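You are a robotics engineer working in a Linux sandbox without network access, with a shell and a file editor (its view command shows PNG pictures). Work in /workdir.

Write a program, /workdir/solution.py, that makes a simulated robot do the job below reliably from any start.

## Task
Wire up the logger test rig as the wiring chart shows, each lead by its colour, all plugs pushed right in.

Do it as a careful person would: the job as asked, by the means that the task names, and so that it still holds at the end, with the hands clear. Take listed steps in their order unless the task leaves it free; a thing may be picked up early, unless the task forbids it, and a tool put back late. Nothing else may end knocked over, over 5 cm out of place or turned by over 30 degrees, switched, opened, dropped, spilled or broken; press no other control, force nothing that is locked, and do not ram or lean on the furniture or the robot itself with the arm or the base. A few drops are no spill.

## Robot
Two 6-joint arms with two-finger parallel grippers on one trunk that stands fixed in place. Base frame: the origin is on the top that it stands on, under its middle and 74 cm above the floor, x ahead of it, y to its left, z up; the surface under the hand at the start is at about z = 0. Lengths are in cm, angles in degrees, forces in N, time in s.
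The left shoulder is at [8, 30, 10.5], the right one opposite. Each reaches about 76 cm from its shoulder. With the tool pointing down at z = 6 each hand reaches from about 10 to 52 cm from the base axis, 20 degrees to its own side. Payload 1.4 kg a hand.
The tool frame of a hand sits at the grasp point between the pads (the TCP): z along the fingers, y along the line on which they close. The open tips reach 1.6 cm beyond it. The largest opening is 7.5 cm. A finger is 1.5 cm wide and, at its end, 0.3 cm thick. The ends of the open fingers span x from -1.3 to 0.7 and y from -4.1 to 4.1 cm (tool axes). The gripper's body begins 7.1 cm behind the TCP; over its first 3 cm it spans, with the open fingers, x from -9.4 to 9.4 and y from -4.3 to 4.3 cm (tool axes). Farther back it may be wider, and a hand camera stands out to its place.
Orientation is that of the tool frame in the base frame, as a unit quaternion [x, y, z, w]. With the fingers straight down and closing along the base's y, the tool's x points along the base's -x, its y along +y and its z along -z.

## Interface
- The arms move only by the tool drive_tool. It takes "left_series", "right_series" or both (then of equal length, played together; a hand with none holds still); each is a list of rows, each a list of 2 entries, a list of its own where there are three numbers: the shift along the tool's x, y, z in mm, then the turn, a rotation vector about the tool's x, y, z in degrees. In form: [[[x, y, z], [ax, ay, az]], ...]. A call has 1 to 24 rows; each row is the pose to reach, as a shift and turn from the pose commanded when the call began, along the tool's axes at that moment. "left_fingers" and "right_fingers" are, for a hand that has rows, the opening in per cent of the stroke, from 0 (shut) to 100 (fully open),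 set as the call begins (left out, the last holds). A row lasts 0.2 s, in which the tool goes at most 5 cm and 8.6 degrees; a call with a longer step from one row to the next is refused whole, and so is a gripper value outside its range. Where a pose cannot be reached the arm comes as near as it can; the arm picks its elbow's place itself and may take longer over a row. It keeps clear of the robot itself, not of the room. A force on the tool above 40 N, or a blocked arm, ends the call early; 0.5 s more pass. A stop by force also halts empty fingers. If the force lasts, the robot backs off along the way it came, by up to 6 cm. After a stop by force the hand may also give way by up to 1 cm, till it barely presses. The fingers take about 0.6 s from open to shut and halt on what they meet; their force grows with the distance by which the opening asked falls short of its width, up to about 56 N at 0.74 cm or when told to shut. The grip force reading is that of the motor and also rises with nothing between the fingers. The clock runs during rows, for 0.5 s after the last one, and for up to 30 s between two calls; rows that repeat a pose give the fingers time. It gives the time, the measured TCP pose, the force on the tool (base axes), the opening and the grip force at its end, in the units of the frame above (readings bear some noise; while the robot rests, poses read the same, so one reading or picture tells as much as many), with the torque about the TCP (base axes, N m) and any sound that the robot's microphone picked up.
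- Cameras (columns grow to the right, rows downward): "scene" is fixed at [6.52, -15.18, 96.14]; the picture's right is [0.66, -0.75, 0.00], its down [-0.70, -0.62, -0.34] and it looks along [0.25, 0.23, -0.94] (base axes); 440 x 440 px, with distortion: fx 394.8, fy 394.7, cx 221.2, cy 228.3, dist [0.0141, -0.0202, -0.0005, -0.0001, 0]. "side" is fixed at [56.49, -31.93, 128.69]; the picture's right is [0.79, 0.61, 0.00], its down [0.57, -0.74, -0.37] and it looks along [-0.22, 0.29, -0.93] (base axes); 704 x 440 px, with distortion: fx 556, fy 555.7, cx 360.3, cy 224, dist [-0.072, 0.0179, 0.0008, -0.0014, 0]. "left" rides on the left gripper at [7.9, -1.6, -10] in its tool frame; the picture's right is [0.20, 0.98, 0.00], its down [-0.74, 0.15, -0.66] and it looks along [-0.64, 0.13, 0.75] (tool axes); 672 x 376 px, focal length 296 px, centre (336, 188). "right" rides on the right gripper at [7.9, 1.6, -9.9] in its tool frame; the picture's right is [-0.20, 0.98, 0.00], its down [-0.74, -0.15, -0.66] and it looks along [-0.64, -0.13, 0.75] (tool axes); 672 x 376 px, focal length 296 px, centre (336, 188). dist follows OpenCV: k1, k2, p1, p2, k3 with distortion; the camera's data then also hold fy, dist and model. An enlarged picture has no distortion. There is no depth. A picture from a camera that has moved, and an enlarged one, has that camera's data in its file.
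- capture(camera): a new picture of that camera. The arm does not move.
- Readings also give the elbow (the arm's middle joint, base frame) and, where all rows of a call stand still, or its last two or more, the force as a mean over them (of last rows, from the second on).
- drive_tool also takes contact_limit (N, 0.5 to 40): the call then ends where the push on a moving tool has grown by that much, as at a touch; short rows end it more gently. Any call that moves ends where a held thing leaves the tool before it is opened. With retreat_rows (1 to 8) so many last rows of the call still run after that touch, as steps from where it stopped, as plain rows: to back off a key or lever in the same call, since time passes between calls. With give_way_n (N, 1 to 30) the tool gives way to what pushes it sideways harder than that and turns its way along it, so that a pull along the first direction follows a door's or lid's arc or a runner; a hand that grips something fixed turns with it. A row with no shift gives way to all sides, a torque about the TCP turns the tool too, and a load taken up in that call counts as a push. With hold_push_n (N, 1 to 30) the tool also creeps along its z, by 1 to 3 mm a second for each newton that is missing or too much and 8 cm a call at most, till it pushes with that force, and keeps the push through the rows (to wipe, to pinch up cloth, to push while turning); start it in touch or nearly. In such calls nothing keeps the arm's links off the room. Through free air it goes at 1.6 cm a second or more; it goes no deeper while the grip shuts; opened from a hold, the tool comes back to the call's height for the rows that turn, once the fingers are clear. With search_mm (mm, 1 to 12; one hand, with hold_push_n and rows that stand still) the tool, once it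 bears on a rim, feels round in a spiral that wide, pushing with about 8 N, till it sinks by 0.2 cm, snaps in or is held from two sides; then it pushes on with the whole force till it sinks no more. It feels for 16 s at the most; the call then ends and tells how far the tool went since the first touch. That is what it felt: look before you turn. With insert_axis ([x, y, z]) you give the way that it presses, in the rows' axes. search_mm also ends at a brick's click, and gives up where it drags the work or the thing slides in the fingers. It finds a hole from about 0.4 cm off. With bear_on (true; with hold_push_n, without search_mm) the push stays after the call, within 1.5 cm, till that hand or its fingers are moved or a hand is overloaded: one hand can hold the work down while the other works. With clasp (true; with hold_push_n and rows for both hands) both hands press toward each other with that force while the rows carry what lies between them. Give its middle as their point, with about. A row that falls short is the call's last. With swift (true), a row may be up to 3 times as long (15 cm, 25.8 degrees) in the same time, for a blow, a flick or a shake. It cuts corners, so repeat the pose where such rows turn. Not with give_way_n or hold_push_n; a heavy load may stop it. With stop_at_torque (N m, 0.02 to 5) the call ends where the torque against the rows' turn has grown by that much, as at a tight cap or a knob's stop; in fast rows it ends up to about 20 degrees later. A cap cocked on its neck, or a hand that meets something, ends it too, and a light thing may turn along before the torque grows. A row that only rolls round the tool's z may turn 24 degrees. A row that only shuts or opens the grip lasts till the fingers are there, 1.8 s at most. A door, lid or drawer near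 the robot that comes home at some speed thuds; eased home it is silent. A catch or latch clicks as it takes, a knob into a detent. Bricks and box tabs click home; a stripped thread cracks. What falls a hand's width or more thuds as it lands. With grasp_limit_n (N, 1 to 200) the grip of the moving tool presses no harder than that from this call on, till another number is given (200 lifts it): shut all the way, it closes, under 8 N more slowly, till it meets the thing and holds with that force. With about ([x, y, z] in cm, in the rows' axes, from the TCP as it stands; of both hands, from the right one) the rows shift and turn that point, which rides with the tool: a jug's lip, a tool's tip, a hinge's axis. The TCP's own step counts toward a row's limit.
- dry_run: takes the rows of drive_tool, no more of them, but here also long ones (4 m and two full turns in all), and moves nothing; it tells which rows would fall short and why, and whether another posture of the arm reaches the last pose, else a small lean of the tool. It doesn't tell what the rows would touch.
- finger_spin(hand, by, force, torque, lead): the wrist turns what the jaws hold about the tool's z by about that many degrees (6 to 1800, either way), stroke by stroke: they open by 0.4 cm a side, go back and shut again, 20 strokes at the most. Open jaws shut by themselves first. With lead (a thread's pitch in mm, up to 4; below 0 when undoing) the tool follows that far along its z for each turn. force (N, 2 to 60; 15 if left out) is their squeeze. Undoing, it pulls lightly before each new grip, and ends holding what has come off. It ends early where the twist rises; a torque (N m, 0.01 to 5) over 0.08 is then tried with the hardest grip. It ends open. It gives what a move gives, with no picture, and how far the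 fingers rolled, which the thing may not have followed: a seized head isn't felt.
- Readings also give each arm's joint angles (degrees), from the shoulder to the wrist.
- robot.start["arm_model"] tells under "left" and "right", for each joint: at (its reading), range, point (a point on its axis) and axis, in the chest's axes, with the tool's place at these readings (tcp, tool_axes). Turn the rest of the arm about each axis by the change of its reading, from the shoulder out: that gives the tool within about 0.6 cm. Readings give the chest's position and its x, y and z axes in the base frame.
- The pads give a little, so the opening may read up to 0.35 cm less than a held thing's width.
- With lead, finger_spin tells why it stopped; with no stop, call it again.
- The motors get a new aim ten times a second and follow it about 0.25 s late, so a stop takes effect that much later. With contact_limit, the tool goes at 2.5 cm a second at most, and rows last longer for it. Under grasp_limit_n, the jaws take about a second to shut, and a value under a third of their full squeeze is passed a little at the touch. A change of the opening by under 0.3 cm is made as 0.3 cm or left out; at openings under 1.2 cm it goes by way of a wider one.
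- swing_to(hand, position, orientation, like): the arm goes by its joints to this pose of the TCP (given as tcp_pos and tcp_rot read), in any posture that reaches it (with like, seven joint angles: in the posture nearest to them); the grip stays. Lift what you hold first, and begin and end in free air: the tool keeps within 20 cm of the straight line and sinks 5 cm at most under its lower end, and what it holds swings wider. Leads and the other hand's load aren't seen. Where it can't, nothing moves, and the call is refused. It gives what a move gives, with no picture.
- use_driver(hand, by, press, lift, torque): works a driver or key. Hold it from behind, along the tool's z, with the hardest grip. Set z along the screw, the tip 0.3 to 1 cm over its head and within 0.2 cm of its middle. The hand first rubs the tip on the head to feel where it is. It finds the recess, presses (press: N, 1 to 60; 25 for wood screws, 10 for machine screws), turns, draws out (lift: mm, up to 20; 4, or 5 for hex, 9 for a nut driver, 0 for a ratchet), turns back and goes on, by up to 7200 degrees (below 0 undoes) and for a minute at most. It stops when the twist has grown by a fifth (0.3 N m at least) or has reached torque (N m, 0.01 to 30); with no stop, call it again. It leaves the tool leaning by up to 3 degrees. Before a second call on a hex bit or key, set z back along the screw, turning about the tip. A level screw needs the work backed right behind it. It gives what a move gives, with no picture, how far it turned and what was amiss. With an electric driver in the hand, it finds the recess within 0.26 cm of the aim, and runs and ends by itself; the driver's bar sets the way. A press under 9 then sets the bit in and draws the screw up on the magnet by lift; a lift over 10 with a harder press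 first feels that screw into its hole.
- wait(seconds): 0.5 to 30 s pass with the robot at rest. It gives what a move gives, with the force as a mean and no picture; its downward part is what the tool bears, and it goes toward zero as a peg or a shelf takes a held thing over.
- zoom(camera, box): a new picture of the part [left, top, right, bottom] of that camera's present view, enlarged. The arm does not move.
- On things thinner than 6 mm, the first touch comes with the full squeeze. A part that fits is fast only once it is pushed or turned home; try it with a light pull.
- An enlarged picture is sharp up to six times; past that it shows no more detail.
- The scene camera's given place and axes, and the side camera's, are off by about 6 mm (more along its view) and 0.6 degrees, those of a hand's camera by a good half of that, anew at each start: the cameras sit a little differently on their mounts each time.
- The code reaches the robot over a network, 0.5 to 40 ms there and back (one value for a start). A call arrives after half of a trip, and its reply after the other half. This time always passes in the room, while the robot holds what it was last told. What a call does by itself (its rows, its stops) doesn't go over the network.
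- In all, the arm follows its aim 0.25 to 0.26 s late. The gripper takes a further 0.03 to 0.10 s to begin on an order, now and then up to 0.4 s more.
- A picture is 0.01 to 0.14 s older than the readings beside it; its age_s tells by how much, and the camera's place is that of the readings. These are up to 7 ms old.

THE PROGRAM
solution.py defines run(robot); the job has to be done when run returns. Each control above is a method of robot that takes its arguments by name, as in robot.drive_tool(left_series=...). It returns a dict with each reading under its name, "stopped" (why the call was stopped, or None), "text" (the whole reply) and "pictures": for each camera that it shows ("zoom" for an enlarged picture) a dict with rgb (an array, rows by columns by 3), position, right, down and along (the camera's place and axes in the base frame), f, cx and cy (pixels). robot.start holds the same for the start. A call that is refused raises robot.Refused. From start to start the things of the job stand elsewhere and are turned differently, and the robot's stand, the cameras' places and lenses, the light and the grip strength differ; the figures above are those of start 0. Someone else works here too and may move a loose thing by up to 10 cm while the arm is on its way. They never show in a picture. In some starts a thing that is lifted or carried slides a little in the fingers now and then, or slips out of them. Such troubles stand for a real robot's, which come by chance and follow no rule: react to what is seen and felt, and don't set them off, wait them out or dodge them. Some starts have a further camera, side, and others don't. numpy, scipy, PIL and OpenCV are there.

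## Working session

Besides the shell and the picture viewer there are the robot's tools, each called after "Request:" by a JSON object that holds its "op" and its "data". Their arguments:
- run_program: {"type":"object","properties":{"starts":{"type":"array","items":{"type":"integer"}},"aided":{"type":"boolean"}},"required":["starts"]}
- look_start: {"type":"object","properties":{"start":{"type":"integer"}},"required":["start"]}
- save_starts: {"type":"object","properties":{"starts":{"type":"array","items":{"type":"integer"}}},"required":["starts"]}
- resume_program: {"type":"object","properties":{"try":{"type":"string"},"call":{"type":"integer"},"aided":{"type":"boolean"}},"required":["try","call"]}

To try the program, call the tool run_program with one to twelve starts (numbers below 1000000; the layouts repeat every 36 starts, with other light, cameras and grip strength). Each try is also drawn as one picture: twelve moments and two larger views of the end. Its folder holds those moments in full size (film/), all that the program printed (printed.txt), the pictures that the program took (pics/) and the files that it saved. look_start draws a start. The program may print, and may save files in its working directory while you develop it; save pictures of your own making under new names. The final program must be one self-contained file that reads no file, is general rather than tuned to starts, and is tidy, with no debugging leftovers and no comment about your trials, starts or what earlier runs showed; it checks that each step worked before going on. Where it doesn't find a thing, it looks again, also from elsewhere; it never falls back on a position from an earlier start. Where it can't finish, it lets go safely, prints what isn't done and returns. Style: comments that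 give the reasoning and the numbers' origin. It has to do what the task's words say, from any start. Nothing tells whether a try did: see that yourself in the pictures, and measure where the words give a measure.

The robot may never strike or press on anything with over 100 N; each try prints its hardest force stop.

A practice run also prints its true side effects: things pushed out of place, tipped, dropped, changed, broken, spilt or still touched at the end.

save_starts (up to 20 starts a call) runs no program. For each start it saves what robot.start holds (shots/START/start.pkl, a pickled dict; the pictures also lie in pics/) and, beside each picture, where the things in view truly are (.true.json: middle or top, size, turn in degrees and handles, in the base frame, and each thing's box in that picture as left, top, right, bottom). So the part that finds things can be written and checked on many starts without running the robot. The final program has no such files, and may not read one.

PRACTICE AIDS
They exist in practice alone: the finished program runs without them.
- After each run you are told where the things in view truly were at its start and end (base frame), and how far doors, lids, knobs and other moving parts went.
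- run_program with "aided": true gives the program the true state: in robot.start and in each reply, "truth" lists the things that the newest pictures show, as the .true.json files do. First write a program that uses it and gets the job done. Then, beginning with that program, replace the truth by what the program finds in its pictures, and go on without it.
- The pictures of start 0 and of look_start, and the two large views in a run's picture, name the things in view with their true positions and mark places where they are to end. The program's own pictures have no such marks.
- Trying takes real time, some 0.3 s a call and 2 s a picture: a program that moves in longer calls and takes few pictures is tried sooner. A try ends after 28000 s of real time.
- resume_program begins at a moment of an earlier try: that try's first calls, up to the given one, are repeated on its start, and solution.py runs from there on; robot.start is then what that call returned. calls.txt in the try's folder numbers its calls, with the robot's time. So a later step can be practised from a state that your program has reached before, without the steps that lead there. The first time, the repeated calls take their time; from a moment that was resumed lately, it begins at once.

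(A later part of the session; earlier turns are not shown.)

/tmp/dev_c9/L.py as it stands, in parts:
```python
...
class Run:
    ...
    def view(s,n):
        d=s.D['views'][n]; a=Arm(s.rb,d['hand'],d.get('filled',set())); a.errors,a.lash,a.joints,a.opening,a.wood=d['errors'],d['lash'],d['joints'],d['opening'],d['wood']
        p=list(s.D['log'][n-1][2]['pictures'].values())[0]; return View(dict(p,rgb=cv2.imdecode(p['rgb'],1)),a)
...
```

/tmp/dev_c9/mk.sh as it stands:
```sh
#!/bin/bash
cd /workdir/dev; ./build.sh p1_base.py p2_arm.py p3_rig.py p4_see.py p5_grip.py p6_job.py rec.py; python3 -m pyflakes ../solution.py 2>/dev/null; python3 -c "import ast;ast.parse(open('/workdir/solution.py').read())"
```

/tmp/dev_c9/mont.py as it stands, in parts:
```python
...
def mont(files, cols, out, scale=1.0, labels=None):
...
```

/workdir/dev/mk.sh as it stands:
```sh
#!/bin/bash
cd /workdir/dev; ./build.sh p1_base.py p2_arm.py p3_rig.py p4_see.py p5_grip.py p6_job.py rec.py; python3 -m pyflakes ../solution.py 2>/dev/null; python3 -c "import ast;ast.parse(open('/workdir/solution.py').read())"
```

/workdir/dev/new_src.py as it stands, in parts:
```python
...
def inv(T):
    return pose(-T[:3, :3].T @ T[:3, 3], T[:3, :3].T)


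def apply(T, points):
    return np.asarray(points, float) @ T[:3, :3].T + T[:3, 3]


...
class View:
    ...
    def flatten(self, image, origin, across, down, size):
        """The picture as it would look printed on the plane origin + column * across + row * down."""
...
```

```bash
cd /workdir; ls shots | tr '\n' ' '; echo; ls shots/0 shots/0/pics 2>/dev/null; python3 - <<'E'
import json,glob
f=sorted(glob.glob('/workdir/shots/*/pics/000_scene.true.json'))
print(len(f))
d=json.load(open(f[0]))
print(json.dumps(d)[:2500])
E
ls runs/051_start321; cat dev/t_sp2.py
```

```text
0 1 10 11 12 13 14 15 16 17 18 19 2 20 21 22 23 24 25 26 27 28 29 3 30 31 32 33 34 35 4 5 6 7 8 9 
shots/0:
pics
start.pkl

shots/0/pics:
000_left.json
000_left.png
000_left.true.json
000_right.json
000_right.png
000_right.true.json
000_scene.json
000_scene.png
000_scene.true.json
000_side.json
000_side.png
000_side.true.json
36
{"time_s": 0.0, "things": [{"name": "red patch lead", "centre": [26.1, 23.4, 0.3], "corners": [[19.7, 22.0, 0.2], [33.9, 20.7, 0.6], [34.2, 24.7, 0.6], [20.1, 25.6, 0.2]], "top_z": 0.6, "box": [133, 183, 184, 229]}, {"name": "red patch plug", "centre": [36.5, 24.6, 0.6], "size": [1.4, 1.2, 4.9], "yaw": -95.0, "tilt": 90, "foot_top_z": [0.0, 1.2], "box": [173, 173, 187, 184]}, {"name": "red patch plug", "centre": [36.2, 20.6, 0.6], "size": [1.4, 1.2, 4.9], "yaw": -95.0, "tilt": 90, "foot_top_z": [0.0, 1.2], "box": [183, 182, 197, 194]}, {"name": "black patch lead", "centre": [29.1, 7.3, 0.3], "corners": [[22.7, 5.8, 0.2], [37.0, 4.4, 0.6], [37.3, 8.4, 0.6], [22.4, 9.1, 0.2]], "top_z": 0.6, "box": [186, 213, 239, 262]}, {"name": "black patch plug", "centre": [39.5, 8.0, 0.6], "size": [1.4, 1.2, 4.9], "yaw": -98.0, "tilt": 90, "foot_top_z": [0.0, 1.2], "box": [226, 203, 242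, 214]}, {"name": "black patch plug", "centre": [39.3, 4.0, 0.6], "size": [1.4, 1.2, 4.9], "yaw": -99.0, "tilt": 90, "foot_top_z": [0.0, 1.2], "box": [238, 213, 253, 225]}, {"name": "blue patch lead", "centre": [29.3, 32.4, 0.3], "corners": [[22.5, 33.7, 0.2], [22.8, 30.8, 0.2], [37.4, 30.4, 0.6], [37.4, 34.4, 0.6]], "top_z": 0.6, "box": [119, 154, 167, 200]}, {"name": "blue patch plug", "centre": [39.7, 34.4, 0.6], "size": [1.4, 1.2, 4.9], "yaw": -90.0, "tilt": 90, "foot_top_z": [0.0, 1.2], "box": [155, 143, 169, 155]}, {"name": "blue patch plug", "centre": [39.7, 30.4, 0.6], "size": [1.4, 1.2, 4.9], "yaw": -90.0, "tilt": 90, "foot_top_z": [0.0, 1.2], "box": [166, 152, 179, 164]}, {"name": "yellow patch lead", "centre": [26.5, 15.0, 0.3], "corners": [[20.1, 14.1, 0.2], [34.1, 12.9, 0.6], [35.0, 16.3, 0.6], [20.4, 17.3, 0.2]], "top_z": 0.6, "box": [157, 201, 206, 248]}, {"name": "yellow patch plug", "centre": [37.2, 16.4, 0.6], "size": [1.4, 1.2, 4.9], "yaw": -87.0, "tilt": 90, "foot_top_z": [0.0, 1.2], "box": [198, 188, 210, 202]}, {"name": "yellow patch plug", "centre": [36.3, 12.9, 0.6], "size": [1.4, 1.2, 4.9], "yaw": -92.0, "tilt": 90, "foot_top_z": [0.0, 1.2], "box": [205, 199, 219, 213]}, {"name": "green patch lead", "centre": [26.7, -19.4, 0.3], "corners": [[20.1, -19.7, 0.2], [33.9, -23.5, 0.6], [35.0, -19.6, 0.6], [20.4, -16.4, 0.2]], "top_z": 0.6, "box": [259, 291, 319, 340]}, {"name": "green patch plug", "centre": [37.2, -20.2, 0.6], "size": [1.4, 1.2, 4.9], "yaw": -105.0, "tilt": 90, "foot_top_z": [0.0, 1.2], "box": [307, 280, 323, 292]}, {"name": "green patch plug", "centre": 
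calls.txt
film
film.png
pics
printed.txt
solution.py
import cv2,glob,numpy as np,json,sys
from mont import mont
run=sys.argv[1]; lo,hi=map(int,sys.argv[2].split(':')); c=np.array(eval(sys.argv[3])); T=[];N=[]
for f in sorted(glob.glob(f'/workdir/runs/{run}/pics/*_right.png')):
    n=int(f.split('/')[-1].split('_')[0])
    if not lo<=n<=hi: continue
    j=json.load(open(f[:-4]+'.json')); R=np.array([j['right'],j['down'],j['along']]); p=np.array(j['position'])
    K=np.array([[j['f'],0,j['cx']],[0,j['f'],j['cy']],[0,0,1]]); s=9; W,H=30*s,26*s
    q=K@R@(c-p)
    if q[2]<1 or not(0<q[0]/q[2]<672 and 0<q[1]/q[2]<376): continue
    M=K@R@np.stack([[0,-1/s,0],[-1/s,0,0],c+[13,15,0]-p],1)
    T.append(cv2.warpPerspective(cv2.imread(f),M,(W,H),flags=cv2.INTER_LINEAR|cv2.WARP_INVERSE_MAP)); N.append(n)
print(N); k=max(1,len(T)//int(sys.argv[4])+ (len(T)%int(sys.argv[4])>0)); mont(T[::k],6,'v/a.png',1,N[::k])
```

```bash
cd /workdir/dev; cat mont.py; cat > t_top.py <<'E'
import cv2,json,numpy as np,sys
from mont import mont
T=[];N=[]
for n in map(int,sys.argv[1:]):
    f=f'/workdir/shots/{n}/pics/000_scene.png'; j=json.load(open(f[:-4]+'.json'))
    R=np.array([j['right'],j['down'],j['along']]); p=np.array(j['position'])
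    s=4.2; ys=np.arange(62,-58,-1/s); xs=np.arange(62,8,-1/s)
    Y,X=np.meshgrid(ys,xs); P=np.stack([X,Y,0*X+0.5],-1).reshape(-1,3)
    K=np.array([[j['f'],0,j['cx']],[0,j.get('fy',j['f']),j['cy']],[0,0,1.]])
    uv,_=cv2.projectPoints((P-p)@R.T,np.zeros(3),np.zeros(3),K,np.array(j.get('dist',[0]*5),float))
    uv=uv.reshape(*X.shape,2).astype(np.float32)
    T.append(cv2.remap(cv2.imread(f),uv,None,cv2.INTER_CUBIC)); N.append(n)
mont(T,3,'v/a.png',1,N)
E
python3 t_top.py $(seq 0 17); cp v/a.png v/b.png;  python3 t_top.py $(seq 18 35)
```

```text
import sys, cv2, numpy as np
def mont(files, cols, out, scale=1.0, labels=None):
    ims=[cv2.imread(f) if isinstance(f,str) else f for f in files]
    ims=[cv2.resize(i,None,fx=scale,fy=scale,interpolation=cv2.INTER_AREA if scale<1 else cv2.INTER_CUBIC) for i in ims]
    h=max(i.shape[0] for i in ims); w=max(i.shape[1] for i in ims)
    rows=(len(ims)+cols-1)//cols
    M=np.zeros((rows*h,cols*w,3),np.uint8)
    for k,i in enumerate(ims):
        r,c=divmod(k,cols)
        M[r*h:r*h+i.shape[0],c*w:c*w+i.shape[1]]=i
        if labels: cv2.putText(M,str(labels[k]),(c*w+4,r*h+18),0,0.6,(255,0,255),2)
    cv2.imwrite(out,M)
def plot(series,lim=None,size=230,title=''):
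    im=np.full((size,size,3),255,np.uint8); A=np.concatenate([np.c_[x,y] for x,y in series])
    x0,x1,y0,y1=lim or (A[:,0].min(),A[:,0].max()+1e-9,A[:,1].min(),A[:,1].max()+1e-9)
    f=lambda x,y:(int(8+(x-x0)/(x1-x0)*(size-16)),int(size-8-(y-y0)/(y1-y0)*(size-16)))
    cv2.line(im,f(x0,0),f(x1,0),(180,180,180)); cv2.line(im,f(0,y0),f(0,y1),(180,180,180)); cv2.rectangle(im,(0,0),(size-1,size-1),(0,0,0))
    for (x,y),c in zip(series,[(0,0,255),(255,0,0),(0,150,0),(0,0,0),(200,0,200),(0,160,200),(128,128,128)]):
        for a,b in zip(x,y): cv2.circle(im,f(a,b),2,c,-1)
    cv2.putText(im,'%s x%.2g..%.2g y%.2g..%.2g'%(title,x0,x1,y0,y1),(3,12),0,.36,(0,0,0)); return im
if __name__=='__main__':
    mont(sys.argv[4:],int(sys.argv[1]),sys.argv[2],float(sys.argv[3]))
```

View /workdir/dev/v/b.png

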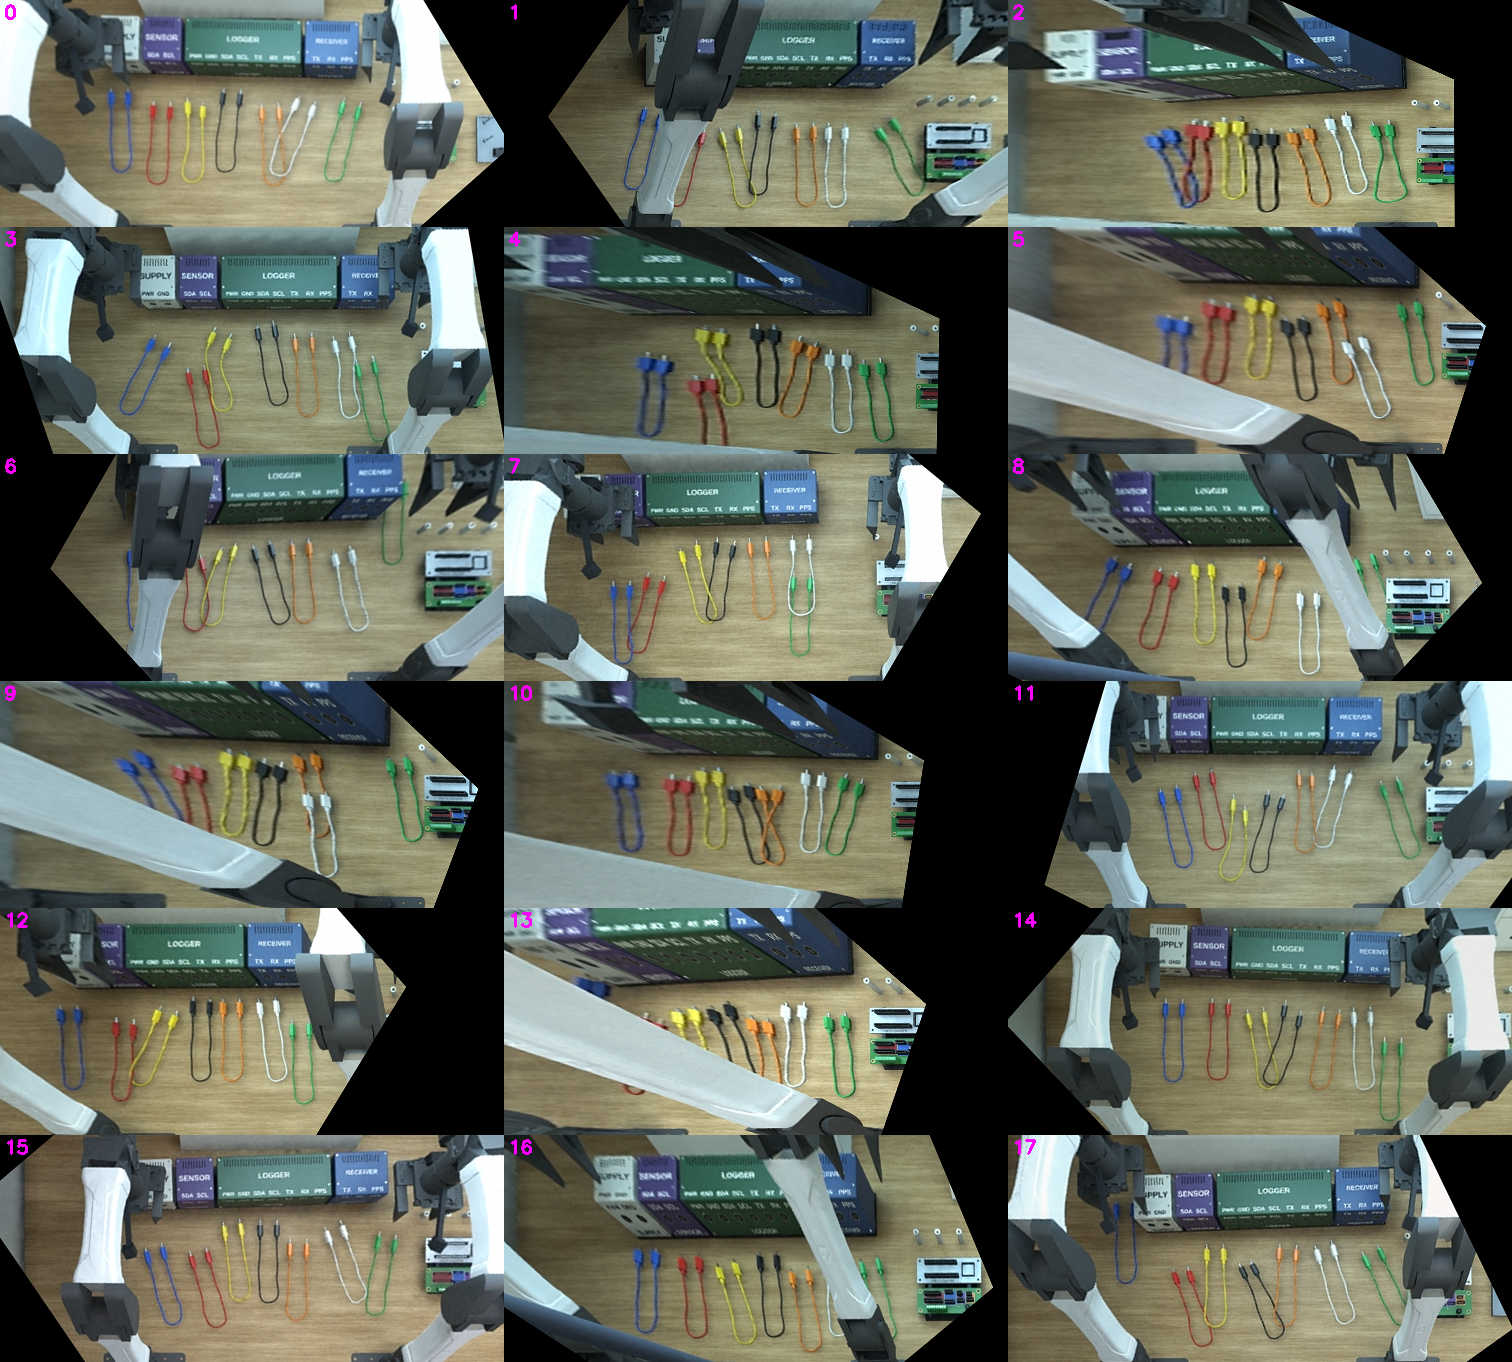

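View /workdir/dev/v/a.png

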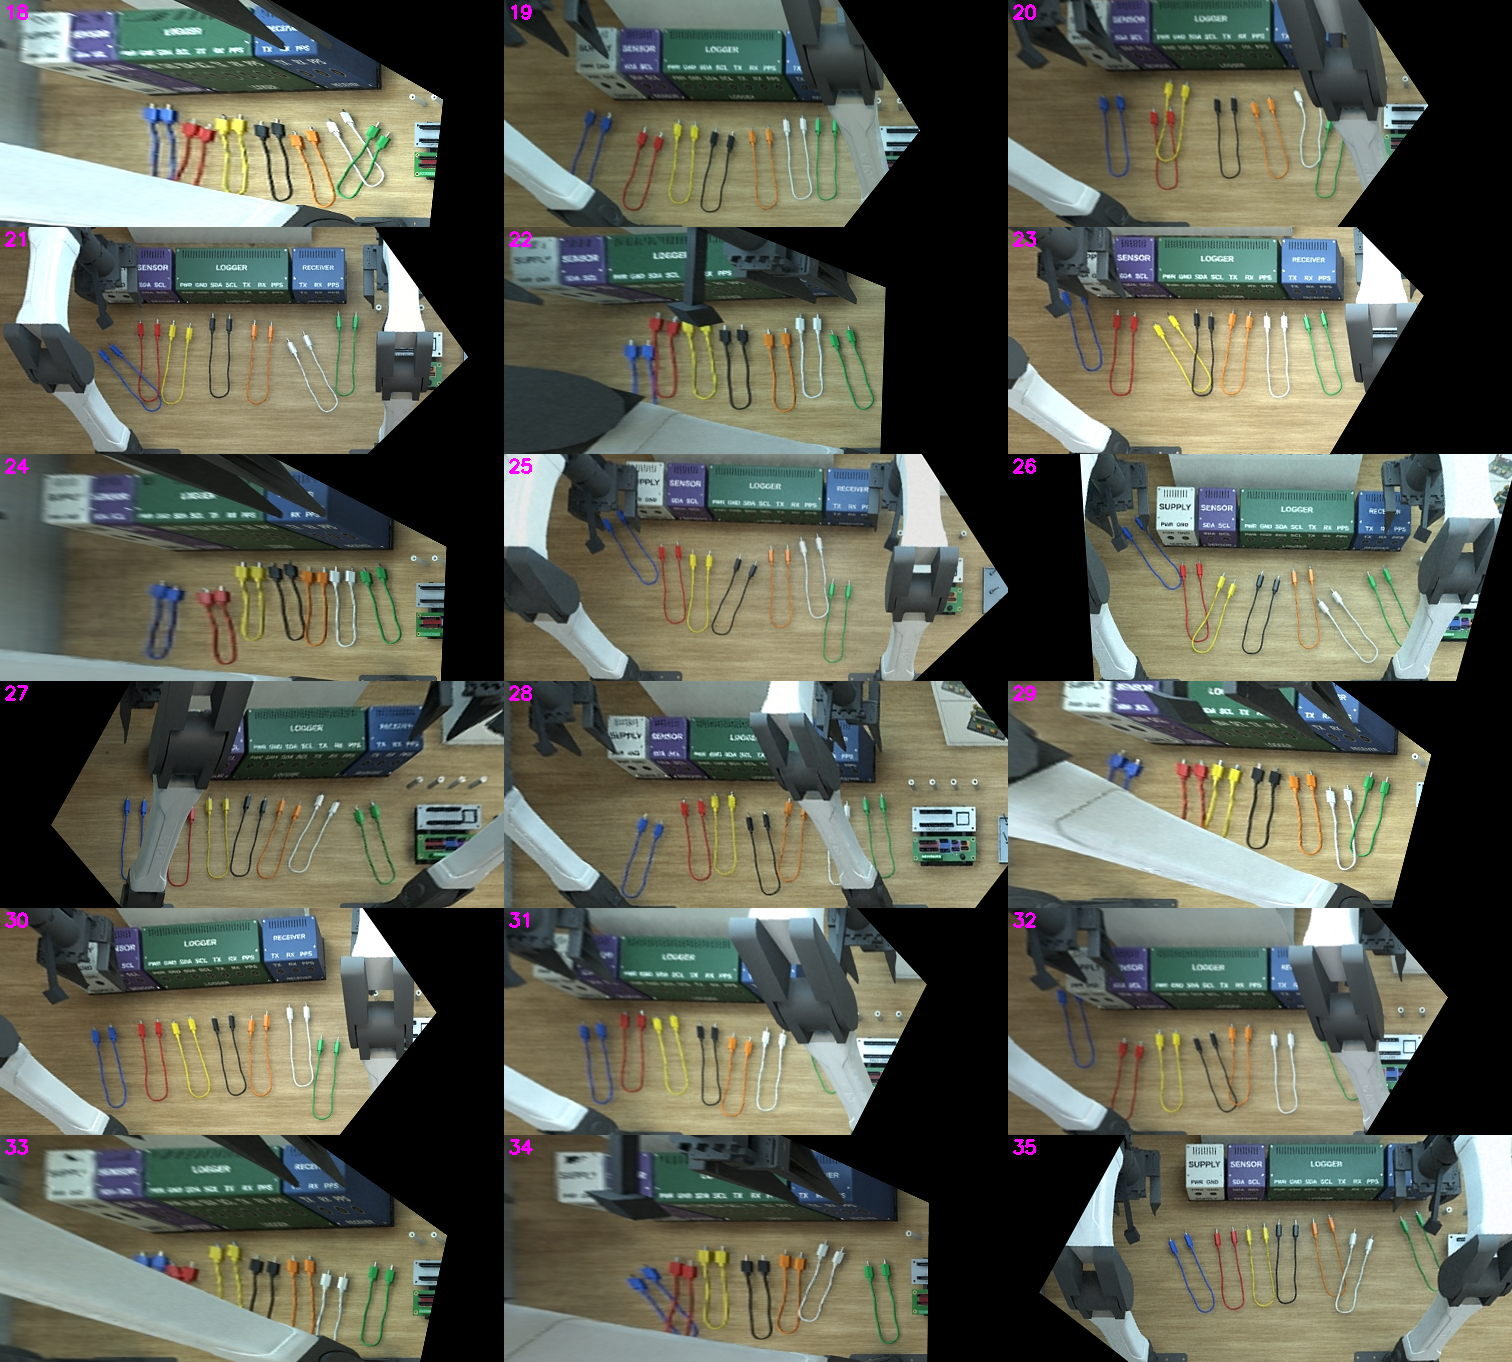

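```bash
cd /workdir; ls runs/051_start321/film runs/050_start236 ; ls runs/050_start236/pics | tail -3; ls runs | sed 's/_.*//' | uniq -c | tr '\n' ';'; python3 -c "
import cv2,glob
for f in sorted(glob.glob('runs/051_start321/film/*')): print(f, cv2.imread(f).shape if f.endswith(('png','jpg')) else '')"; cat dev/L.py; cat dev/rec.py
```

```text
runs/050_start236:
calls.txt
film
film.png
log.pkl
notes.txt
pics
printed.txt
solution.py

runs/051_start321/film:
00_0s.png
01_45s.png
02_82s.png
03_105s.png
04_154s.png
05_215s.png
06_309s.png
07_426s.png
08_583s.png
09_683s.png
10_799s.png
11_917s.png
998_right.png
999_zoom.json
999_zoom.png
      1 003;      3 004;      1 005;      2 006;      2 007;      1 008;      2 009;      1 010;      9 011;      1 012;      2 013;      1 014;      2 015;      2 016;      3 017;      1 018;      6 019;      2 020;      2 021;      1 022;      1 023;      1 024;      9 025;      9 026;      7 027;     12 028;     12 029;      4 030;      1 031;      1 032;      1 033;     12 034;     12 035;      1 036;      1 037;      1 038;      1 039;      1 040;      1 041;      1 042;     12 043;      1 044;     12 045;     12 046;      1 047;      1 048;      1 049;     12 050;     12 051;runs/051_start321/film/00_0s.png (400, 640, 3)
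runs/051_start321/film/01_45s.png (400, 640, 3)
runs/051_start321/film/02_82s.png (400, 640, 3)
runs/051_start321/film/03_105s.png (400, 640, 3)
runs/051_start321/film/04_154s.png (400, 640, 3)
runs/051_start321/film/05_215s.png (400, 640, 3)
runs/051_start321/film/06_309s.png (400, 640, 3)
runs/051_start321/film/07_426s.png (400, 640, 3)
runs/051_start321/film/08_583s.png (400, 640, 3)
runs/051_start321/film/09_683s.png (400, 640, 3)
runs/051_start321/film/10_799s.png (400, 640, 3)
runs/051_start321/film/11_917s.png (400, 640, 3)
# dev: loads a run; R.view(n) gives the View of call n
import pickle,sys,time,types,glob
exec(''.join(open(f).read() for f in('p1_base.py','p2_arm.py','p3_rig.py','p4_see.py','p5_grip.py')))
np.set_printoptions(precision=2,suppress=True,linewidth=170)
from mont import mont
class Run:
    def __init__(s,name):
        s.dir=sorted(glob.glob(f'../runs/{name}'))[-1]; s.D=pickle.load(open(s.dir+'/log.pkl','rb')); s.rb=types.SimpleNamespace(start=s.D['start']); s.notes=s.D['notes']; s.calls=sorted(k for k in s.D['views'] if k)
    def view(s,n):
        d=s.D['views'][n]; a=Arm(s.rb,d['hand'],d.get('filled',set())); a.errors,a.lash,a.joints,a.opening,a.wood=d['errors'],d['lash'],d['joints'],d['opening'],d['wood']
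        p=list(s.D['log'][n-1][2]['pictures'].values())[0]; return View(dict(p,rgb=cv2.imdecode(p['rgb'],1)),a)
    def picture(s,n,dots=True):
        v=s.view(n); im=v.rgb[...,::-1].copy()
        for m,tag,T,p in s.notes:
            if m==n and p is not None and dots:
                for u in v.project(apply(p,plug_edges(apply(inv(p),T[:3,3]))[0]),T): cv2.circle(im,(int(u[0]*16),int(u[1]*16)),22,(255,0,255),-1,cv2.LINE_AA,4)
        return im
BGR=dict(red=(0,0,255),black=(0,0,0),blue=(255,0,0),yellow=(0,255,255),green=(0,200,0),orange=(0,128,255),white=(255,255,255),wood=(110,130,140))
def paint(v):
    im=sum(v.shares[c][...,None]*np.array(b) for c,b in BGR.items()); im[v.blind]=im[v.blind]*.5+(100,0,100); return np.clip(im,0,255).astype(np.uint8)
if __name__=='__main__':
    R=Run(sys.argv[1]); a=sys.argv[4]
    if ':' in a: lo,hi=map(int,a.split(':')); N=[n for n in R.calls if lo<=n<=hi]
    elif a[0].isalpha(): N=[n for n,t,_,_ in R.notes if t==a]
    else: N=[min(R.calls,key=lambda c:abs(c-int(x))) for x in a.split(',')]
    if len(sys.argv)>5: N=N[slice(*[int(x) if x else None for x in sys.argv[5].split(':')])]
    mont([R.picture(n) for n in N],int(sys.argv[2]),'v/a.png',float(sys.argv[3]),N)


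# ---- development only: records every call
np.set_printoptions(precision=2,suppress=True,linewidth=170)
_NOTES=[]; _LINES=[]
def note(*a,view=None,plug=None):
    n=len(_REC.log); _LINES.append('%d '%n+' '.join('%.2f'%x if isinstance(x,float) else str(x) for x in a))
    open('notes.txt','a').write(_LINES[-1]+'\n')
    for v in ([] if view is None else view if isinstance(view,list) else [view]): _NOTES.append((v.n,a[0],v.T,plug))
class _Rec:
    def __init__(s, robot):
        s._r, s.start, s.Refused, s.log, s.views = robot, robot.start, robot.Refused, [], []
    def __getattr__(s, name):
        def call(**kw):
            try:
                r = getattr(s._r, name)(**kw)
            except s.Refused as e:
                s.log.append((name, kw, 'refused: %s' % e)); raise
            q=dict(r); q['pictures']={c:dict(p,rgb=cv2.imencode('.png',np.ascontiguousarray(p['rgb']))[1]) for c,p in r.get('pictures',{}).items()}
            s.log.append((name, kw, q))
            return r
        return call
_run = run
_VS={}; _vinit=View.__init__
def _v(self,picture,arm):
    _vinit(self,picture,arm); self.n=len(_REC.log); _VS[len(_REC.log)]=dict(T=self.T,hand=arm.name,wood=arm.wood,errors=arm.errors,lash=arm.lash,joints=arm.joints,opening=arm.opening,filled=set(arm.filled))
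View.__init__=_v
def run(robot):
    import pickle, traceback
    rec = _Rec(robot)
    globals()['_REC'] = rec
    try:
        _run(rec)
    except Exception:
        print(traceback.format_exc()[-900:])
    finally:
        import resource; note('memory',resource.getrusage(resource.RUSAGE_SELF).ru_maxrss//1000,'cpu',resource.getrusage(resource.RUSAGE_SELF).ru_utime)
        pickle.dump(dict(start=robot.start, log=rec.log, notes=_NOTES, views=_VS), open('log.pkl', 'wb'))
        open('notes.txt','w').write('\n'.join(_LINES)+'\n')
```

```bash
cd /workdir/dev; cat > t_sp3.py <<'E'
# first and last right-hand picture that shows the spacers' corner, top-down in the rig's frame
import sys,glob
from L import *
T=[];N=[]
def tile(v):
    s=8; return v.flatten(v.rgb[...,::-1].copy(),np.array([3,-26,0.]),np.array([0,-1/s,0]),np.array([-1/s,0,0]),(20*s,15*s))
for d in sum((sorted(glob.glob(f'../runs/{r}_start*')) for r in sys.argv[1:]),[]):
    R=Run(d.split('/')[-1]); ok=[]
    for n in R.calls:
        q=R.D['views'][n]
        if q['hand']!='right' or 'zoom' in R.D['log'][n-1][2]['pictures']: continue
        L=apply(inv(q['T']),[[-5,-36,0.],[-5,-40,0.]]); u=L[:,:2]/L[:,2:]*296+[336,188]
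        if (L[:,2]>1).all() and (u>0).all() and (u<[672,376]).all(): ok.append(n)
    if not ok: continue
    vs=[R.view(n) for n in (ok[min(2,len(ok)-1)],ok[-1])]
    T.append(np.vstack([tile(v) for v in vs])); N.append(d.split('start')[-1]+' L%d'%(int(d.split('start')[-1])%36))
mont(T,10,'v/a.png',1,N)
E
time python3 t_sp3.py 043 045 046 050
```

```text
real	0m13.461s
user	0m10.206s
sys	0m2.749s
```

View /workdir/dev/v/a.png

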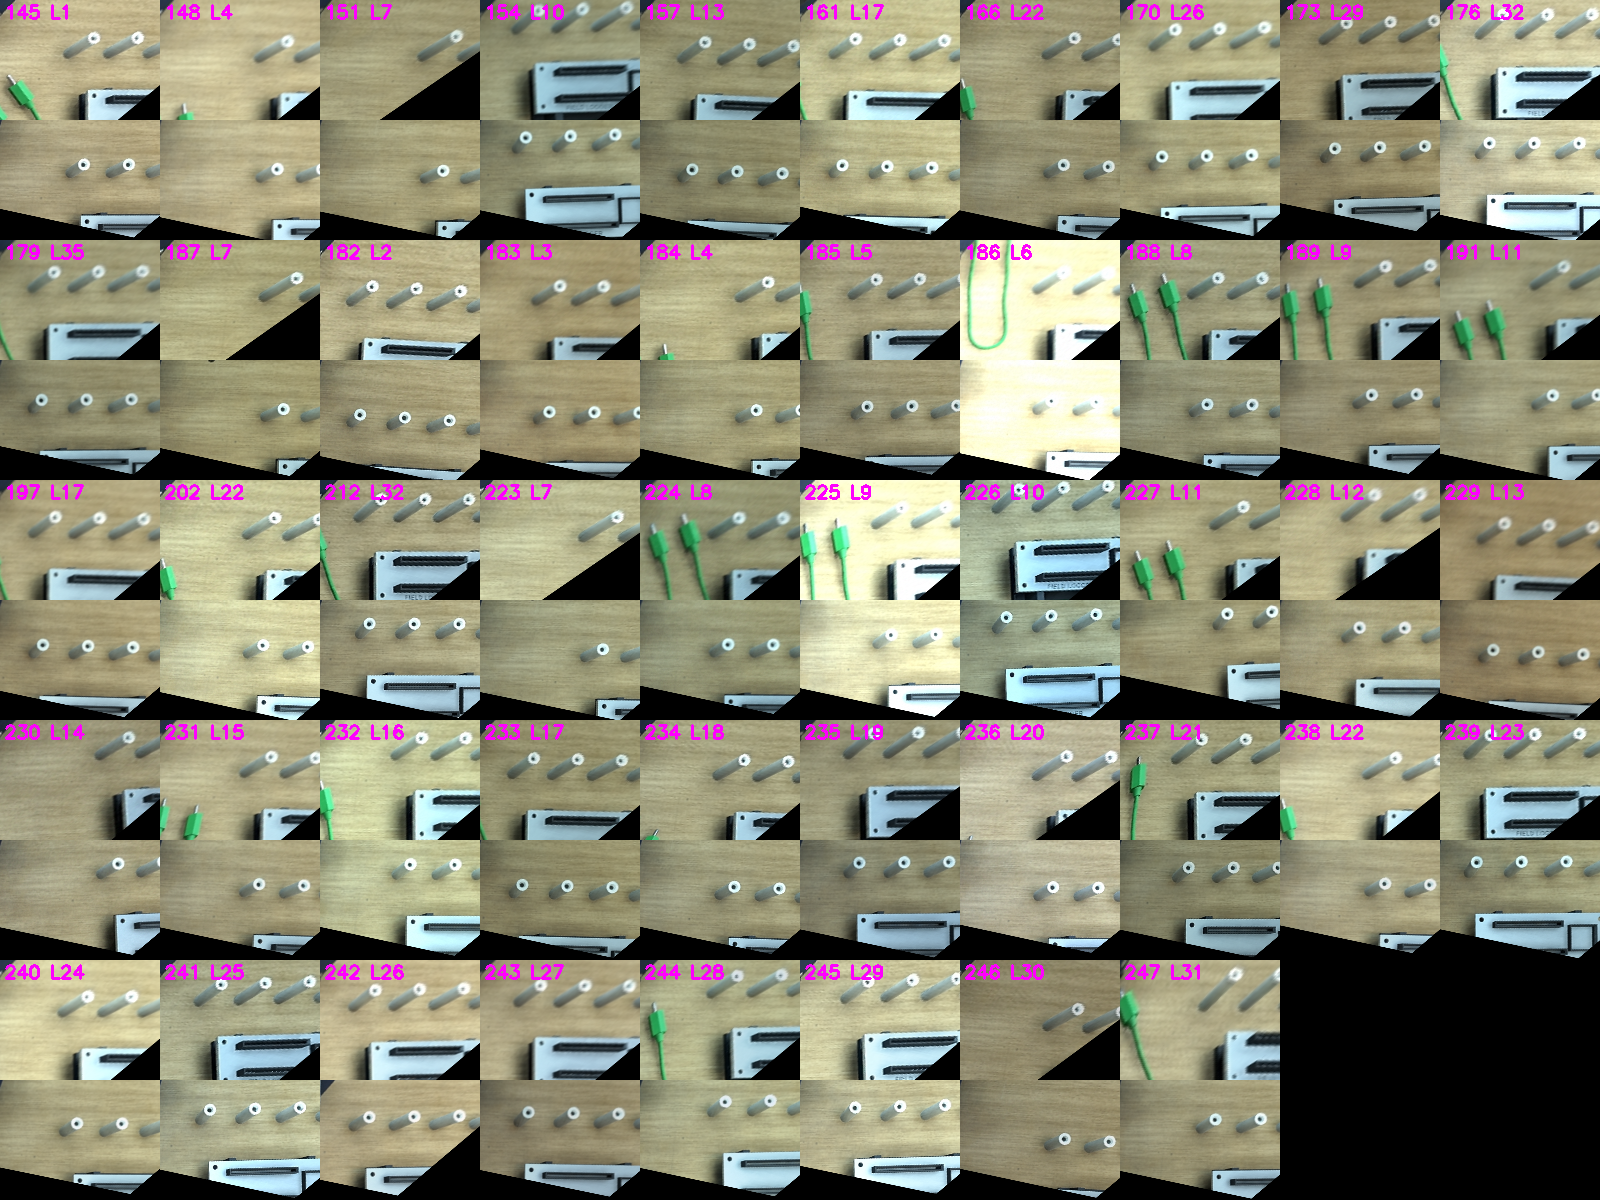

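```bash
cd /workdir/dev; ./mk.sh; cat s2.sh; cat nt.sh
```

```text
#!/bin/bash
for d in ../runs/$1_start*; do echo "== $(basename $d) $(awk '/ inspect /{if ($6>0.55 && $5<1.255 && $7>0.4) s=s" "$3"_"$4":"$5} END{print substr(s,1,150)}' $d/notes.txt)"; grep -E " (TROUBLE|untangle|knotted|MISS|slid)| round (1[0-3]|[0-9])$" $d/notes.txt | sed -e 's/  */ /g' | cut -c1-100 | head -14; done
#!/bin/bash
# nt.sh RUN [grep pattern]
grep -E "${2:-TROUBLE|order|round|plan|aside|lag|study}" ../runs/$1/notes.txt | sed -e 's/  */ /g; s/\[ /[/g; s/ \]/]/g' | cut -c1-${3:-120}
```

Request:
{"op": "run_program", "data": {"starts": [321,69,105,141,177,213], "aided": true}}

```text
start 321: the program ran to its end; ended at 935 s after 893 calls; force stops 0; side effects: lg spacer was pushed out of place; picture: runs/052_start321/film.png
truly, at the start (base frame, cm): red patch lead middle [19.8, 18.1, 0.5]; red patch plug middle [29.8, 20.1, 0.6], turned 105.0 degrees; red patch plug middle [29.7, 16.6, 0.6], turned 77.0 degrees; black patch lead middle [20.9, 0.6, 0.3]; black patch plug middle [31.4, 1.2, 0.6], turned -98.0 degrees; black patch plug middle [30.9, -2.8, 0.6], turned -98.0 degrees; blue patch lead middle [21.8, 25.3, 0.3]; blue patch plug middle [32.1, 27.6, 0.6], turned -89.0 degrees; blue patch plug middle [32.2, 23.6, 0.6], turned -89.0 degrees; yellow patch lead middle [24.2, 8.0, 0.3]; yellow patch plug middle [34.3, 10.4, 0.6], turned -90.0 degrees; yellow patch plug middle [34.7, 6.4, 0.6], turned -88.0 degrees; green patch lead middle [19.4, -26.3, 0.3]; green patch plug middle [29.9, -26.3, 0.6], turned -101.0 degrees; green patch plug middle [29.2, -30.3, 0.6], turned -101.0 degrees; orange patch lead middle [21.0, -9.4, 0.3]
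truly, at the end (base frame, cm): red patch lead middle [30.6, 13.9, 3.4]; red patch plug middle [38.1, 23.6, 4.6], turned 92.0 degrees; red patch plug middle [38.7, 5.2, 4.6], turned 92.0 degrees; black patch lead middle [30.2, 8.8, 2.6]; black patch plug middle [38.2, 20.2, 4.6], turned -87.0 degrees; black patch plug middle [38.9, 1.8, 4.6], turned -88.0 degrees; blue patch lead middle [30.6, 6.1, 3.2]; blue patch plug middle [39.0, -1.6, 4.6], turned -88.0 degrees; blue patch plug middle [38.4, 14.4, 4.6], turned -87.0 degrees; yellow patch lead middle [30.0, 4.0, 2.5]; yellow patch plug middle [38.5, 11.0, 4.6], turned -88.0 degrees; yellow patch plug middle [39.1, -5.0, 4.6], turned -89.0 degrees; green patch lead middle [31.5, -16.6, 3.1]; green patch plug middle [39.9, -24.4, 4.6], turned -88.0 degrees; green patch plug middle [39.3, -8.4, 4.6], turned -88.0 degrees; orange patch lead middle [29.7, -16.9, 2.5]
All 14 plugs are right in.

start 69: the program ran to its end; ended at 933 s after 883 calls; force stops 0; side effects: none; picture: runs/052_start69/film.png
truly, at the start (base frame, cm): red patch lead middle [19.8, 18.1, 0.5]; red patch plug middle [29.8, 20.1, 0.6], turned 105.0 degrees; red patch plug middle [29.7, 16.6, 0.6], turned 77.0 degrees; black patch lead middle [20.9, 0.6, 0.3]; black patch plug middle [31.4, 1.2, 0.6], turned -98.0 degrees; black patch plug middle [30.9, -2.8, 0.6], turned -98.0 degrees; blue patch lead middle [21.8, 25.3, 0.3]; blue patch plug middle [32.1, 27.6, 0.6], turned -89.0 degrees; blue patch plug middle [32.2, 23.6, 0.6], turned -89.0 degrees; yellow patch lead middle [24.2, 8.0, 0.3]; yellow patch plug middle [34.3, 10.4, 0.6], turned -90.0 degrees; yellow patch plug middle [34.7, 6.4, 0.6], turned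 -88.0 degrees; green patch lead middle [19.4, -26.3, 0.3]; green patch plug middle [29.9, -26.3, 0.6], turned -101.0 degrees; green patch plug middle [29.2, -30.3, 0.6], turned -101.0 degrees; orange patch lead middle [21.0, -9.4, 0.3]
truly, at the end (base frame, cm): red patch lead middle [30.6, 13.9, 3.4]; red patch plug middle [38.1, 23.6, 4.6], turned 92.0 degrees; red patch plug middle [38.7, 5.2, 4.6], turned 92.0 degrees; black patch lead middle [30.2, 8.8, 2.7]; black patch plug middle [38.2, 20.2, 4.6], turned -88.0 degrees; black patch plug middle [38.9, 1.8, 4.6], turned -88.0 degrees; blue patch lead middle [30.6, 6.1, 3.2]; blue patch plug middle [39.0, -1.6, 4.6], turned -88.0 degrees; blue patch plug middle [38.4, 14.4, 4.6], turned -87.0 degrees; yellow patch lead middle [30.0, 4.0, 2.5]; yellow patch plug middle [38.5, 11.0, 4.6], turned -88.0 degrees; yellow patch plug middle [39.1, -5.0, 4.6], turned -89.0 degrees; green patch lead middle [31.5, -16.6, 3.2]; green patch plug middle [39.8, -24.4, 4.6], turned -88.0 degrees; green patch plug middle [39.2, -8.4, 4.6], turned -87.0 degrees; orange patch lead middle [29.7, -16.9, 2.5]
All 14 plugs are right in.

start 105: the program ran to its end; ended at 952 s after 877 calls; force stops 0; side effects: lg spacer tipped; lg spacer was pushed out of place; picture: runs/052_start105/film.png
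truly, at the start (base frame, cm): red patch lead middle [19.8, 18.1, 0.5]; red patch plug middle [29.8, 20.1, 0.6], turned 105.0 degrees; red patch plug middle [29.7, 16.6, 0.6], turned 77.0 degrees; black patch lead middle [20.9, 0.6, 0.3]; black patch plug middle [31.4, 1.2, 0.6], turned -98.0 degrees; black patch plug middle [30.9, -2.8, 0.6], turned -98.0 degrees; blue patch lead middle [21.8, 25.3, 0.3]; blue patch plug middle [32.1, 27.6, 0.6], turned -89.0 degrees; blue patch plug middle [32.2, 23.6, 0.6], turned -89.0 degrees; yellow patch lead middle [24.2, 8.0, 0.3]; yellow patch plug middle [34.3, 10.4, 0.6], turned -90.0 degrees; yellow patch plug middle [34.7, 6.4, 0.6], turned -88.0 degrees; green patch lead middle [19.4, -26.3, 0.3]; green patch plug middle [29.9, -26.3, 0.6], turned -101.0 degrees; green patch plug middle [29.2, -30.3, 0.6], turned -101.0 degrees; orange patch lead middle [21.0, -9.4, 0.3]
truly, at the end (base frame, cm): red patch lead middle [30.6, 13.9, 3.4]; red patch plug middle [38.1, 23.6, 4.6], turned 92.0 degrees; red patch plug middle [38.7, 5.2, 4.6], turned 92.0 degrees; black patch lead middle [30.2, 8.9, 2.6]; black patch plug middle [38.2, 20.2, 4.6], turned -87.0 degrees; black patch plug middle [38.9, 1.8, 4.6], turned -88.0 degrees; blue patch lead middle [30.6, 6.1, 3.3]; blue patch plug middle [39.0, -1.6, 4.6], turned -88.0 degrees; blue patch plug middle [38.4, 14.4, 4.6], turned -87.0 degrees; yellow patch lead middle [30.0, 4.1, 2.5]; yellow patch plug middle [38.5, 11.0, 4.6], turned -88.0 degrees; yellow patch plug middle [39.1, -5.0, 4.6], turned -89.0 degrees; green patch lead middle [31.5, -16.6, 3.1]; green patch plug middle [39.9, -24.4, 4.6], turned -88.0 degrees; green patch plug middle [39.3, -8.4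, 4.6], turned -88.0 degrees; orange patch lead middle [29.7, -16.9, 2.5]
All 14 plugs are right in.

start 141: the program ran to its end; ended at 910 s after 868 calls; force stops 0; side effects: none; picture: runs/052_start141/film.png
truly, at the start (base frame, cm): red patch lead middle [19.8, 18.1, 0.5]; red patch plug middle [29.8, 20.1, 0.6], turned 105.0 degrees; red patch plug middle [29.7, 16.6, 0.6], turned 77.0 degrees; black patch lead middle [20.9, 0.6, 0.3]; black patch plug middle [31.4, 1.2, 0.6], turned -98.0 degrees; black patch plug middle [30.9, -2.8, 0.6], turned -98.0 degrees; blue patch lead middle [21.8, 25.3, 0.3]; blue patch plug middle [32.1, 27.6, 0.6], turned -89.0 degrees; blue patch plug middle [32.2, 23.6, 0.6], turned -89.0 degrees; yellow patch lead middle [24.2, 8.0, 0.3]; yellow patch plug middle [34.3, 10.4, 0.6], turned -90.0 degrees; yellow patch plug middle [34.7, 6.4, 0.6], turned -88.0 degrees; green patch lead middle [19.4, -26.3, 0.3]; green patch plug middle [29.9, -26.3, 0.6], turned -101.0 degrees; green patch plug middle [29.2, -30.3, 0.6], turned -101.0 degrees; orange patch lead middle [21.0, -9.4, 0.3]
truly, at the end (base frame, cm): red patch lead middle [30.4, 13.8, 3.4]; red patch plug middle [38.1, 23.6, 4.6], turned 92.0 degrees; red patch plug middle [38.7, 5.2, 4.6], turned 91.0 degrees; black patch lead middle [30.3, 8.7, 2.6]; black patch plug middle [38.2, 20.2, 4.6], turned -87.0 degrees; black patch plug middle [38.9, 1.8, 4.6], turned -88.0 degrees; blue patch lead middle [30.6, 6.1, 3.3]; blue patch plug middle [39.0, -1.6, 4.6], turned -88.0 degrees; blue patch plug middle [38.4, 14.4, 4.6], turned -88.0 degrees; yellow patch lead middle [30.0, 4.0, 2.5]; yellow patch plug middle [38.5, 11.0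, 4.6], turned -88.0 degrees; yellow patch plug middle [39.1, -5.0, 4.6], turned -88.0 degrees; green patch lead middle [31.4, -16.6, 3.2]; green patch plug middle [39.8, -24.4, 4.6], turned -88.0 degrees; green patch plug middle [39.3, -8.4, 4.6], turned -87.0 degrees; orange patch lead middle [29.7, -16.9, 2.6]
All 14 plugs are right in.

start 177: the program ran to its end; ended at 933 s after 871 calls; force stops 0; side effects: none; picture: runs/052_start177/film.png
truly, at the start (base frame, cm): red patch lead middle [19.8, 18.1, 0.5]; red patch plug middle [29.8, 20.1, 0.6], turned 105.0 degrees; red patch plug middle [29.7, 16.6, 0.6], turned 77.0 degrees; black patch lead middle [20.9, 0.6, 0.3]; black patch plug middle [31.4, 1.2, 0.6], turned -98.0 degrees; black patch plug middle [30.9, -2.8, 0.6], turned -98.0 degrees; blue patch lead middle [21.8, 25.3, 0.3]; blue patch plug middle [32.1, 27.6, 0.6], turned -89.0 degrees; blue patch plug middle [32.2, 23.6, 0.6], turned -89.0 degrees; yellow patch lead middle [24.2, 8.0, 0.3]; yellow patch plug middle [34.3, 10.4, 0.6], turned -90.0 degrees; yellow patch plug middle [34.7, 6.4, 0.6], turned -88.0 degrees; green patch lead middle [19.4, -26.3, 0.3]; green patch plug middle [29.9, -26.3, 0.6], turned -101.0 degrees; green patch plug middle [29.2, -30.3, 0.6], turned -101.0 degrees; orange patch lead middle [21.0, -9.4, 0.3]
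truly, at the end (base frame, cm): red patch lead middle [30.4, 13.8, 3.4]; red patch plug middle [38.1, 23.6, 4.6], turned 92.0 degrees; red patch plug middle [38.8, 5.2, 4.6], turned 92.0 degrees; black patch lead middle [30.2, 8.8, 2.6]; black patch plug middle [38.2, 20.2, 4.6], turned -87.0 degrees; black patch plug middle [38.9, 1.8, 4.6], turned -88.0 degrees; blue patch lead middle [30.6, 6.1, 3.2]; blue patch plug middle [39.0, -1.6, 4.6], turned -88.0 degrees; blue patch plug middle [38.4, 14.4, 4.6], turned -88.0 degrees; yellow patch lead middle [30.1, 4.0, 2.4]; yellow patch plug middle [38.5, 11.0, 4.6], turned -88.0 degrees; yellow patch plug middle [39.1, -5.0, 4.6], turned -89.0 degrees; green patch lead middle [31.4, -16.6, 3.2]; green patch plug middle [39.9, -24.4, 4.6], turned -88.0 degrees; green patch plug middle [39.3, -8.4, 4.6], turned -88.0 degrees; orange patch lead middle [29.7, -16.9, 2.6]
All 14 plugs are right in.

start 213: the program ran to its end; ended at 1006 s after 915 calls; force stops 0; side effects: lg spacer was pushed out of place; picture: runs/052_start213/film.png
truly, at the start (base frame, cm): red patch lead middle [19.8, 18.1, 0.5]; red patch plug middle [29.8, 20.1, 0.6], turned 105.0 degrees; red patch plug middle [29.7, 16.6, 0.6], turned 77.0 degrees; black patch lead middle [20.9, 0.6, 0.3]; black patch plug middle [31.4, 1.2, 0.6], turned -98.0 degrees; black patch plug middle [30.9, -2.8, 0.6], turned -98.0 degrees; blue patch lead middle [21.8, 25.3, 0.3]; blue patch plug middle [32.1, 27.6, 0.6], turned -89.0 degrees; blue patch plug middle [32.2, 23.6, 0.6], turned -89.0 degrees; yellow patch lead middle [24.2, 8.0, 0.3]; yellow patch plug middle [34.3, 10.4, 0.6], turned -90.0 degrees; yellow patch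 plug middle [34.7, 6.4, 0.6], turned -88.0 degrees; green patch lead middle [19.4, -26.3, 0.3]; green patch plug middle [29.9, -26.3, 0.6], turned -101.0 degrees; green patch plug middle [29.2, -30.3, 0.6], turned -101.0 degrees; orange patch lead middle [21.0, -9.4, 0.3]
truly, at the end (base frame, cm): red patch lead middle [30.6, 13.9, 3.3]; red patch plug middle [38.1, 23.6, 4.6], turned 92.0 degrees; red patch plug middle [38.8, 5.2, 4.6], turned 93.0 degrees; black patch lead middle [30.2, 8.8, 2.7]; black patch plug middle [38.2, 20.2, 4.6], turned -87.0 degrees; black patch plug middle [38.9, 1.8, 4.6], turned -88.0 degrees; blue patch lead middle [30.6, 6.1, 3.3]; blue patch plug middle [39.0, -1.6, 4.6], turned -88.0 degrees; blue patch plug middle [38.4, 14.4, 4.6], turned -87.0 degrees; yellow patch lead middle [30.0, 4.0, 2.5]; yellow patch plug middle [38.5, 11.0, 4.6], turned -88.0 degrees; yellow patch plug middle [39.1, -5.0, 4.6], turned -89.0 degrees; green patch lead middle [31.4, -16.6, 3.1]; green patch plug middle [39.9, -24.4, 4.6], turned -88.0 degrees; green patch plug middle [39.3, -8.4, 4.6], turned -88.0 degrees; orange patch lead middle [29.7, -16.8, 2.6]
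All 14 plugs are right in.
```

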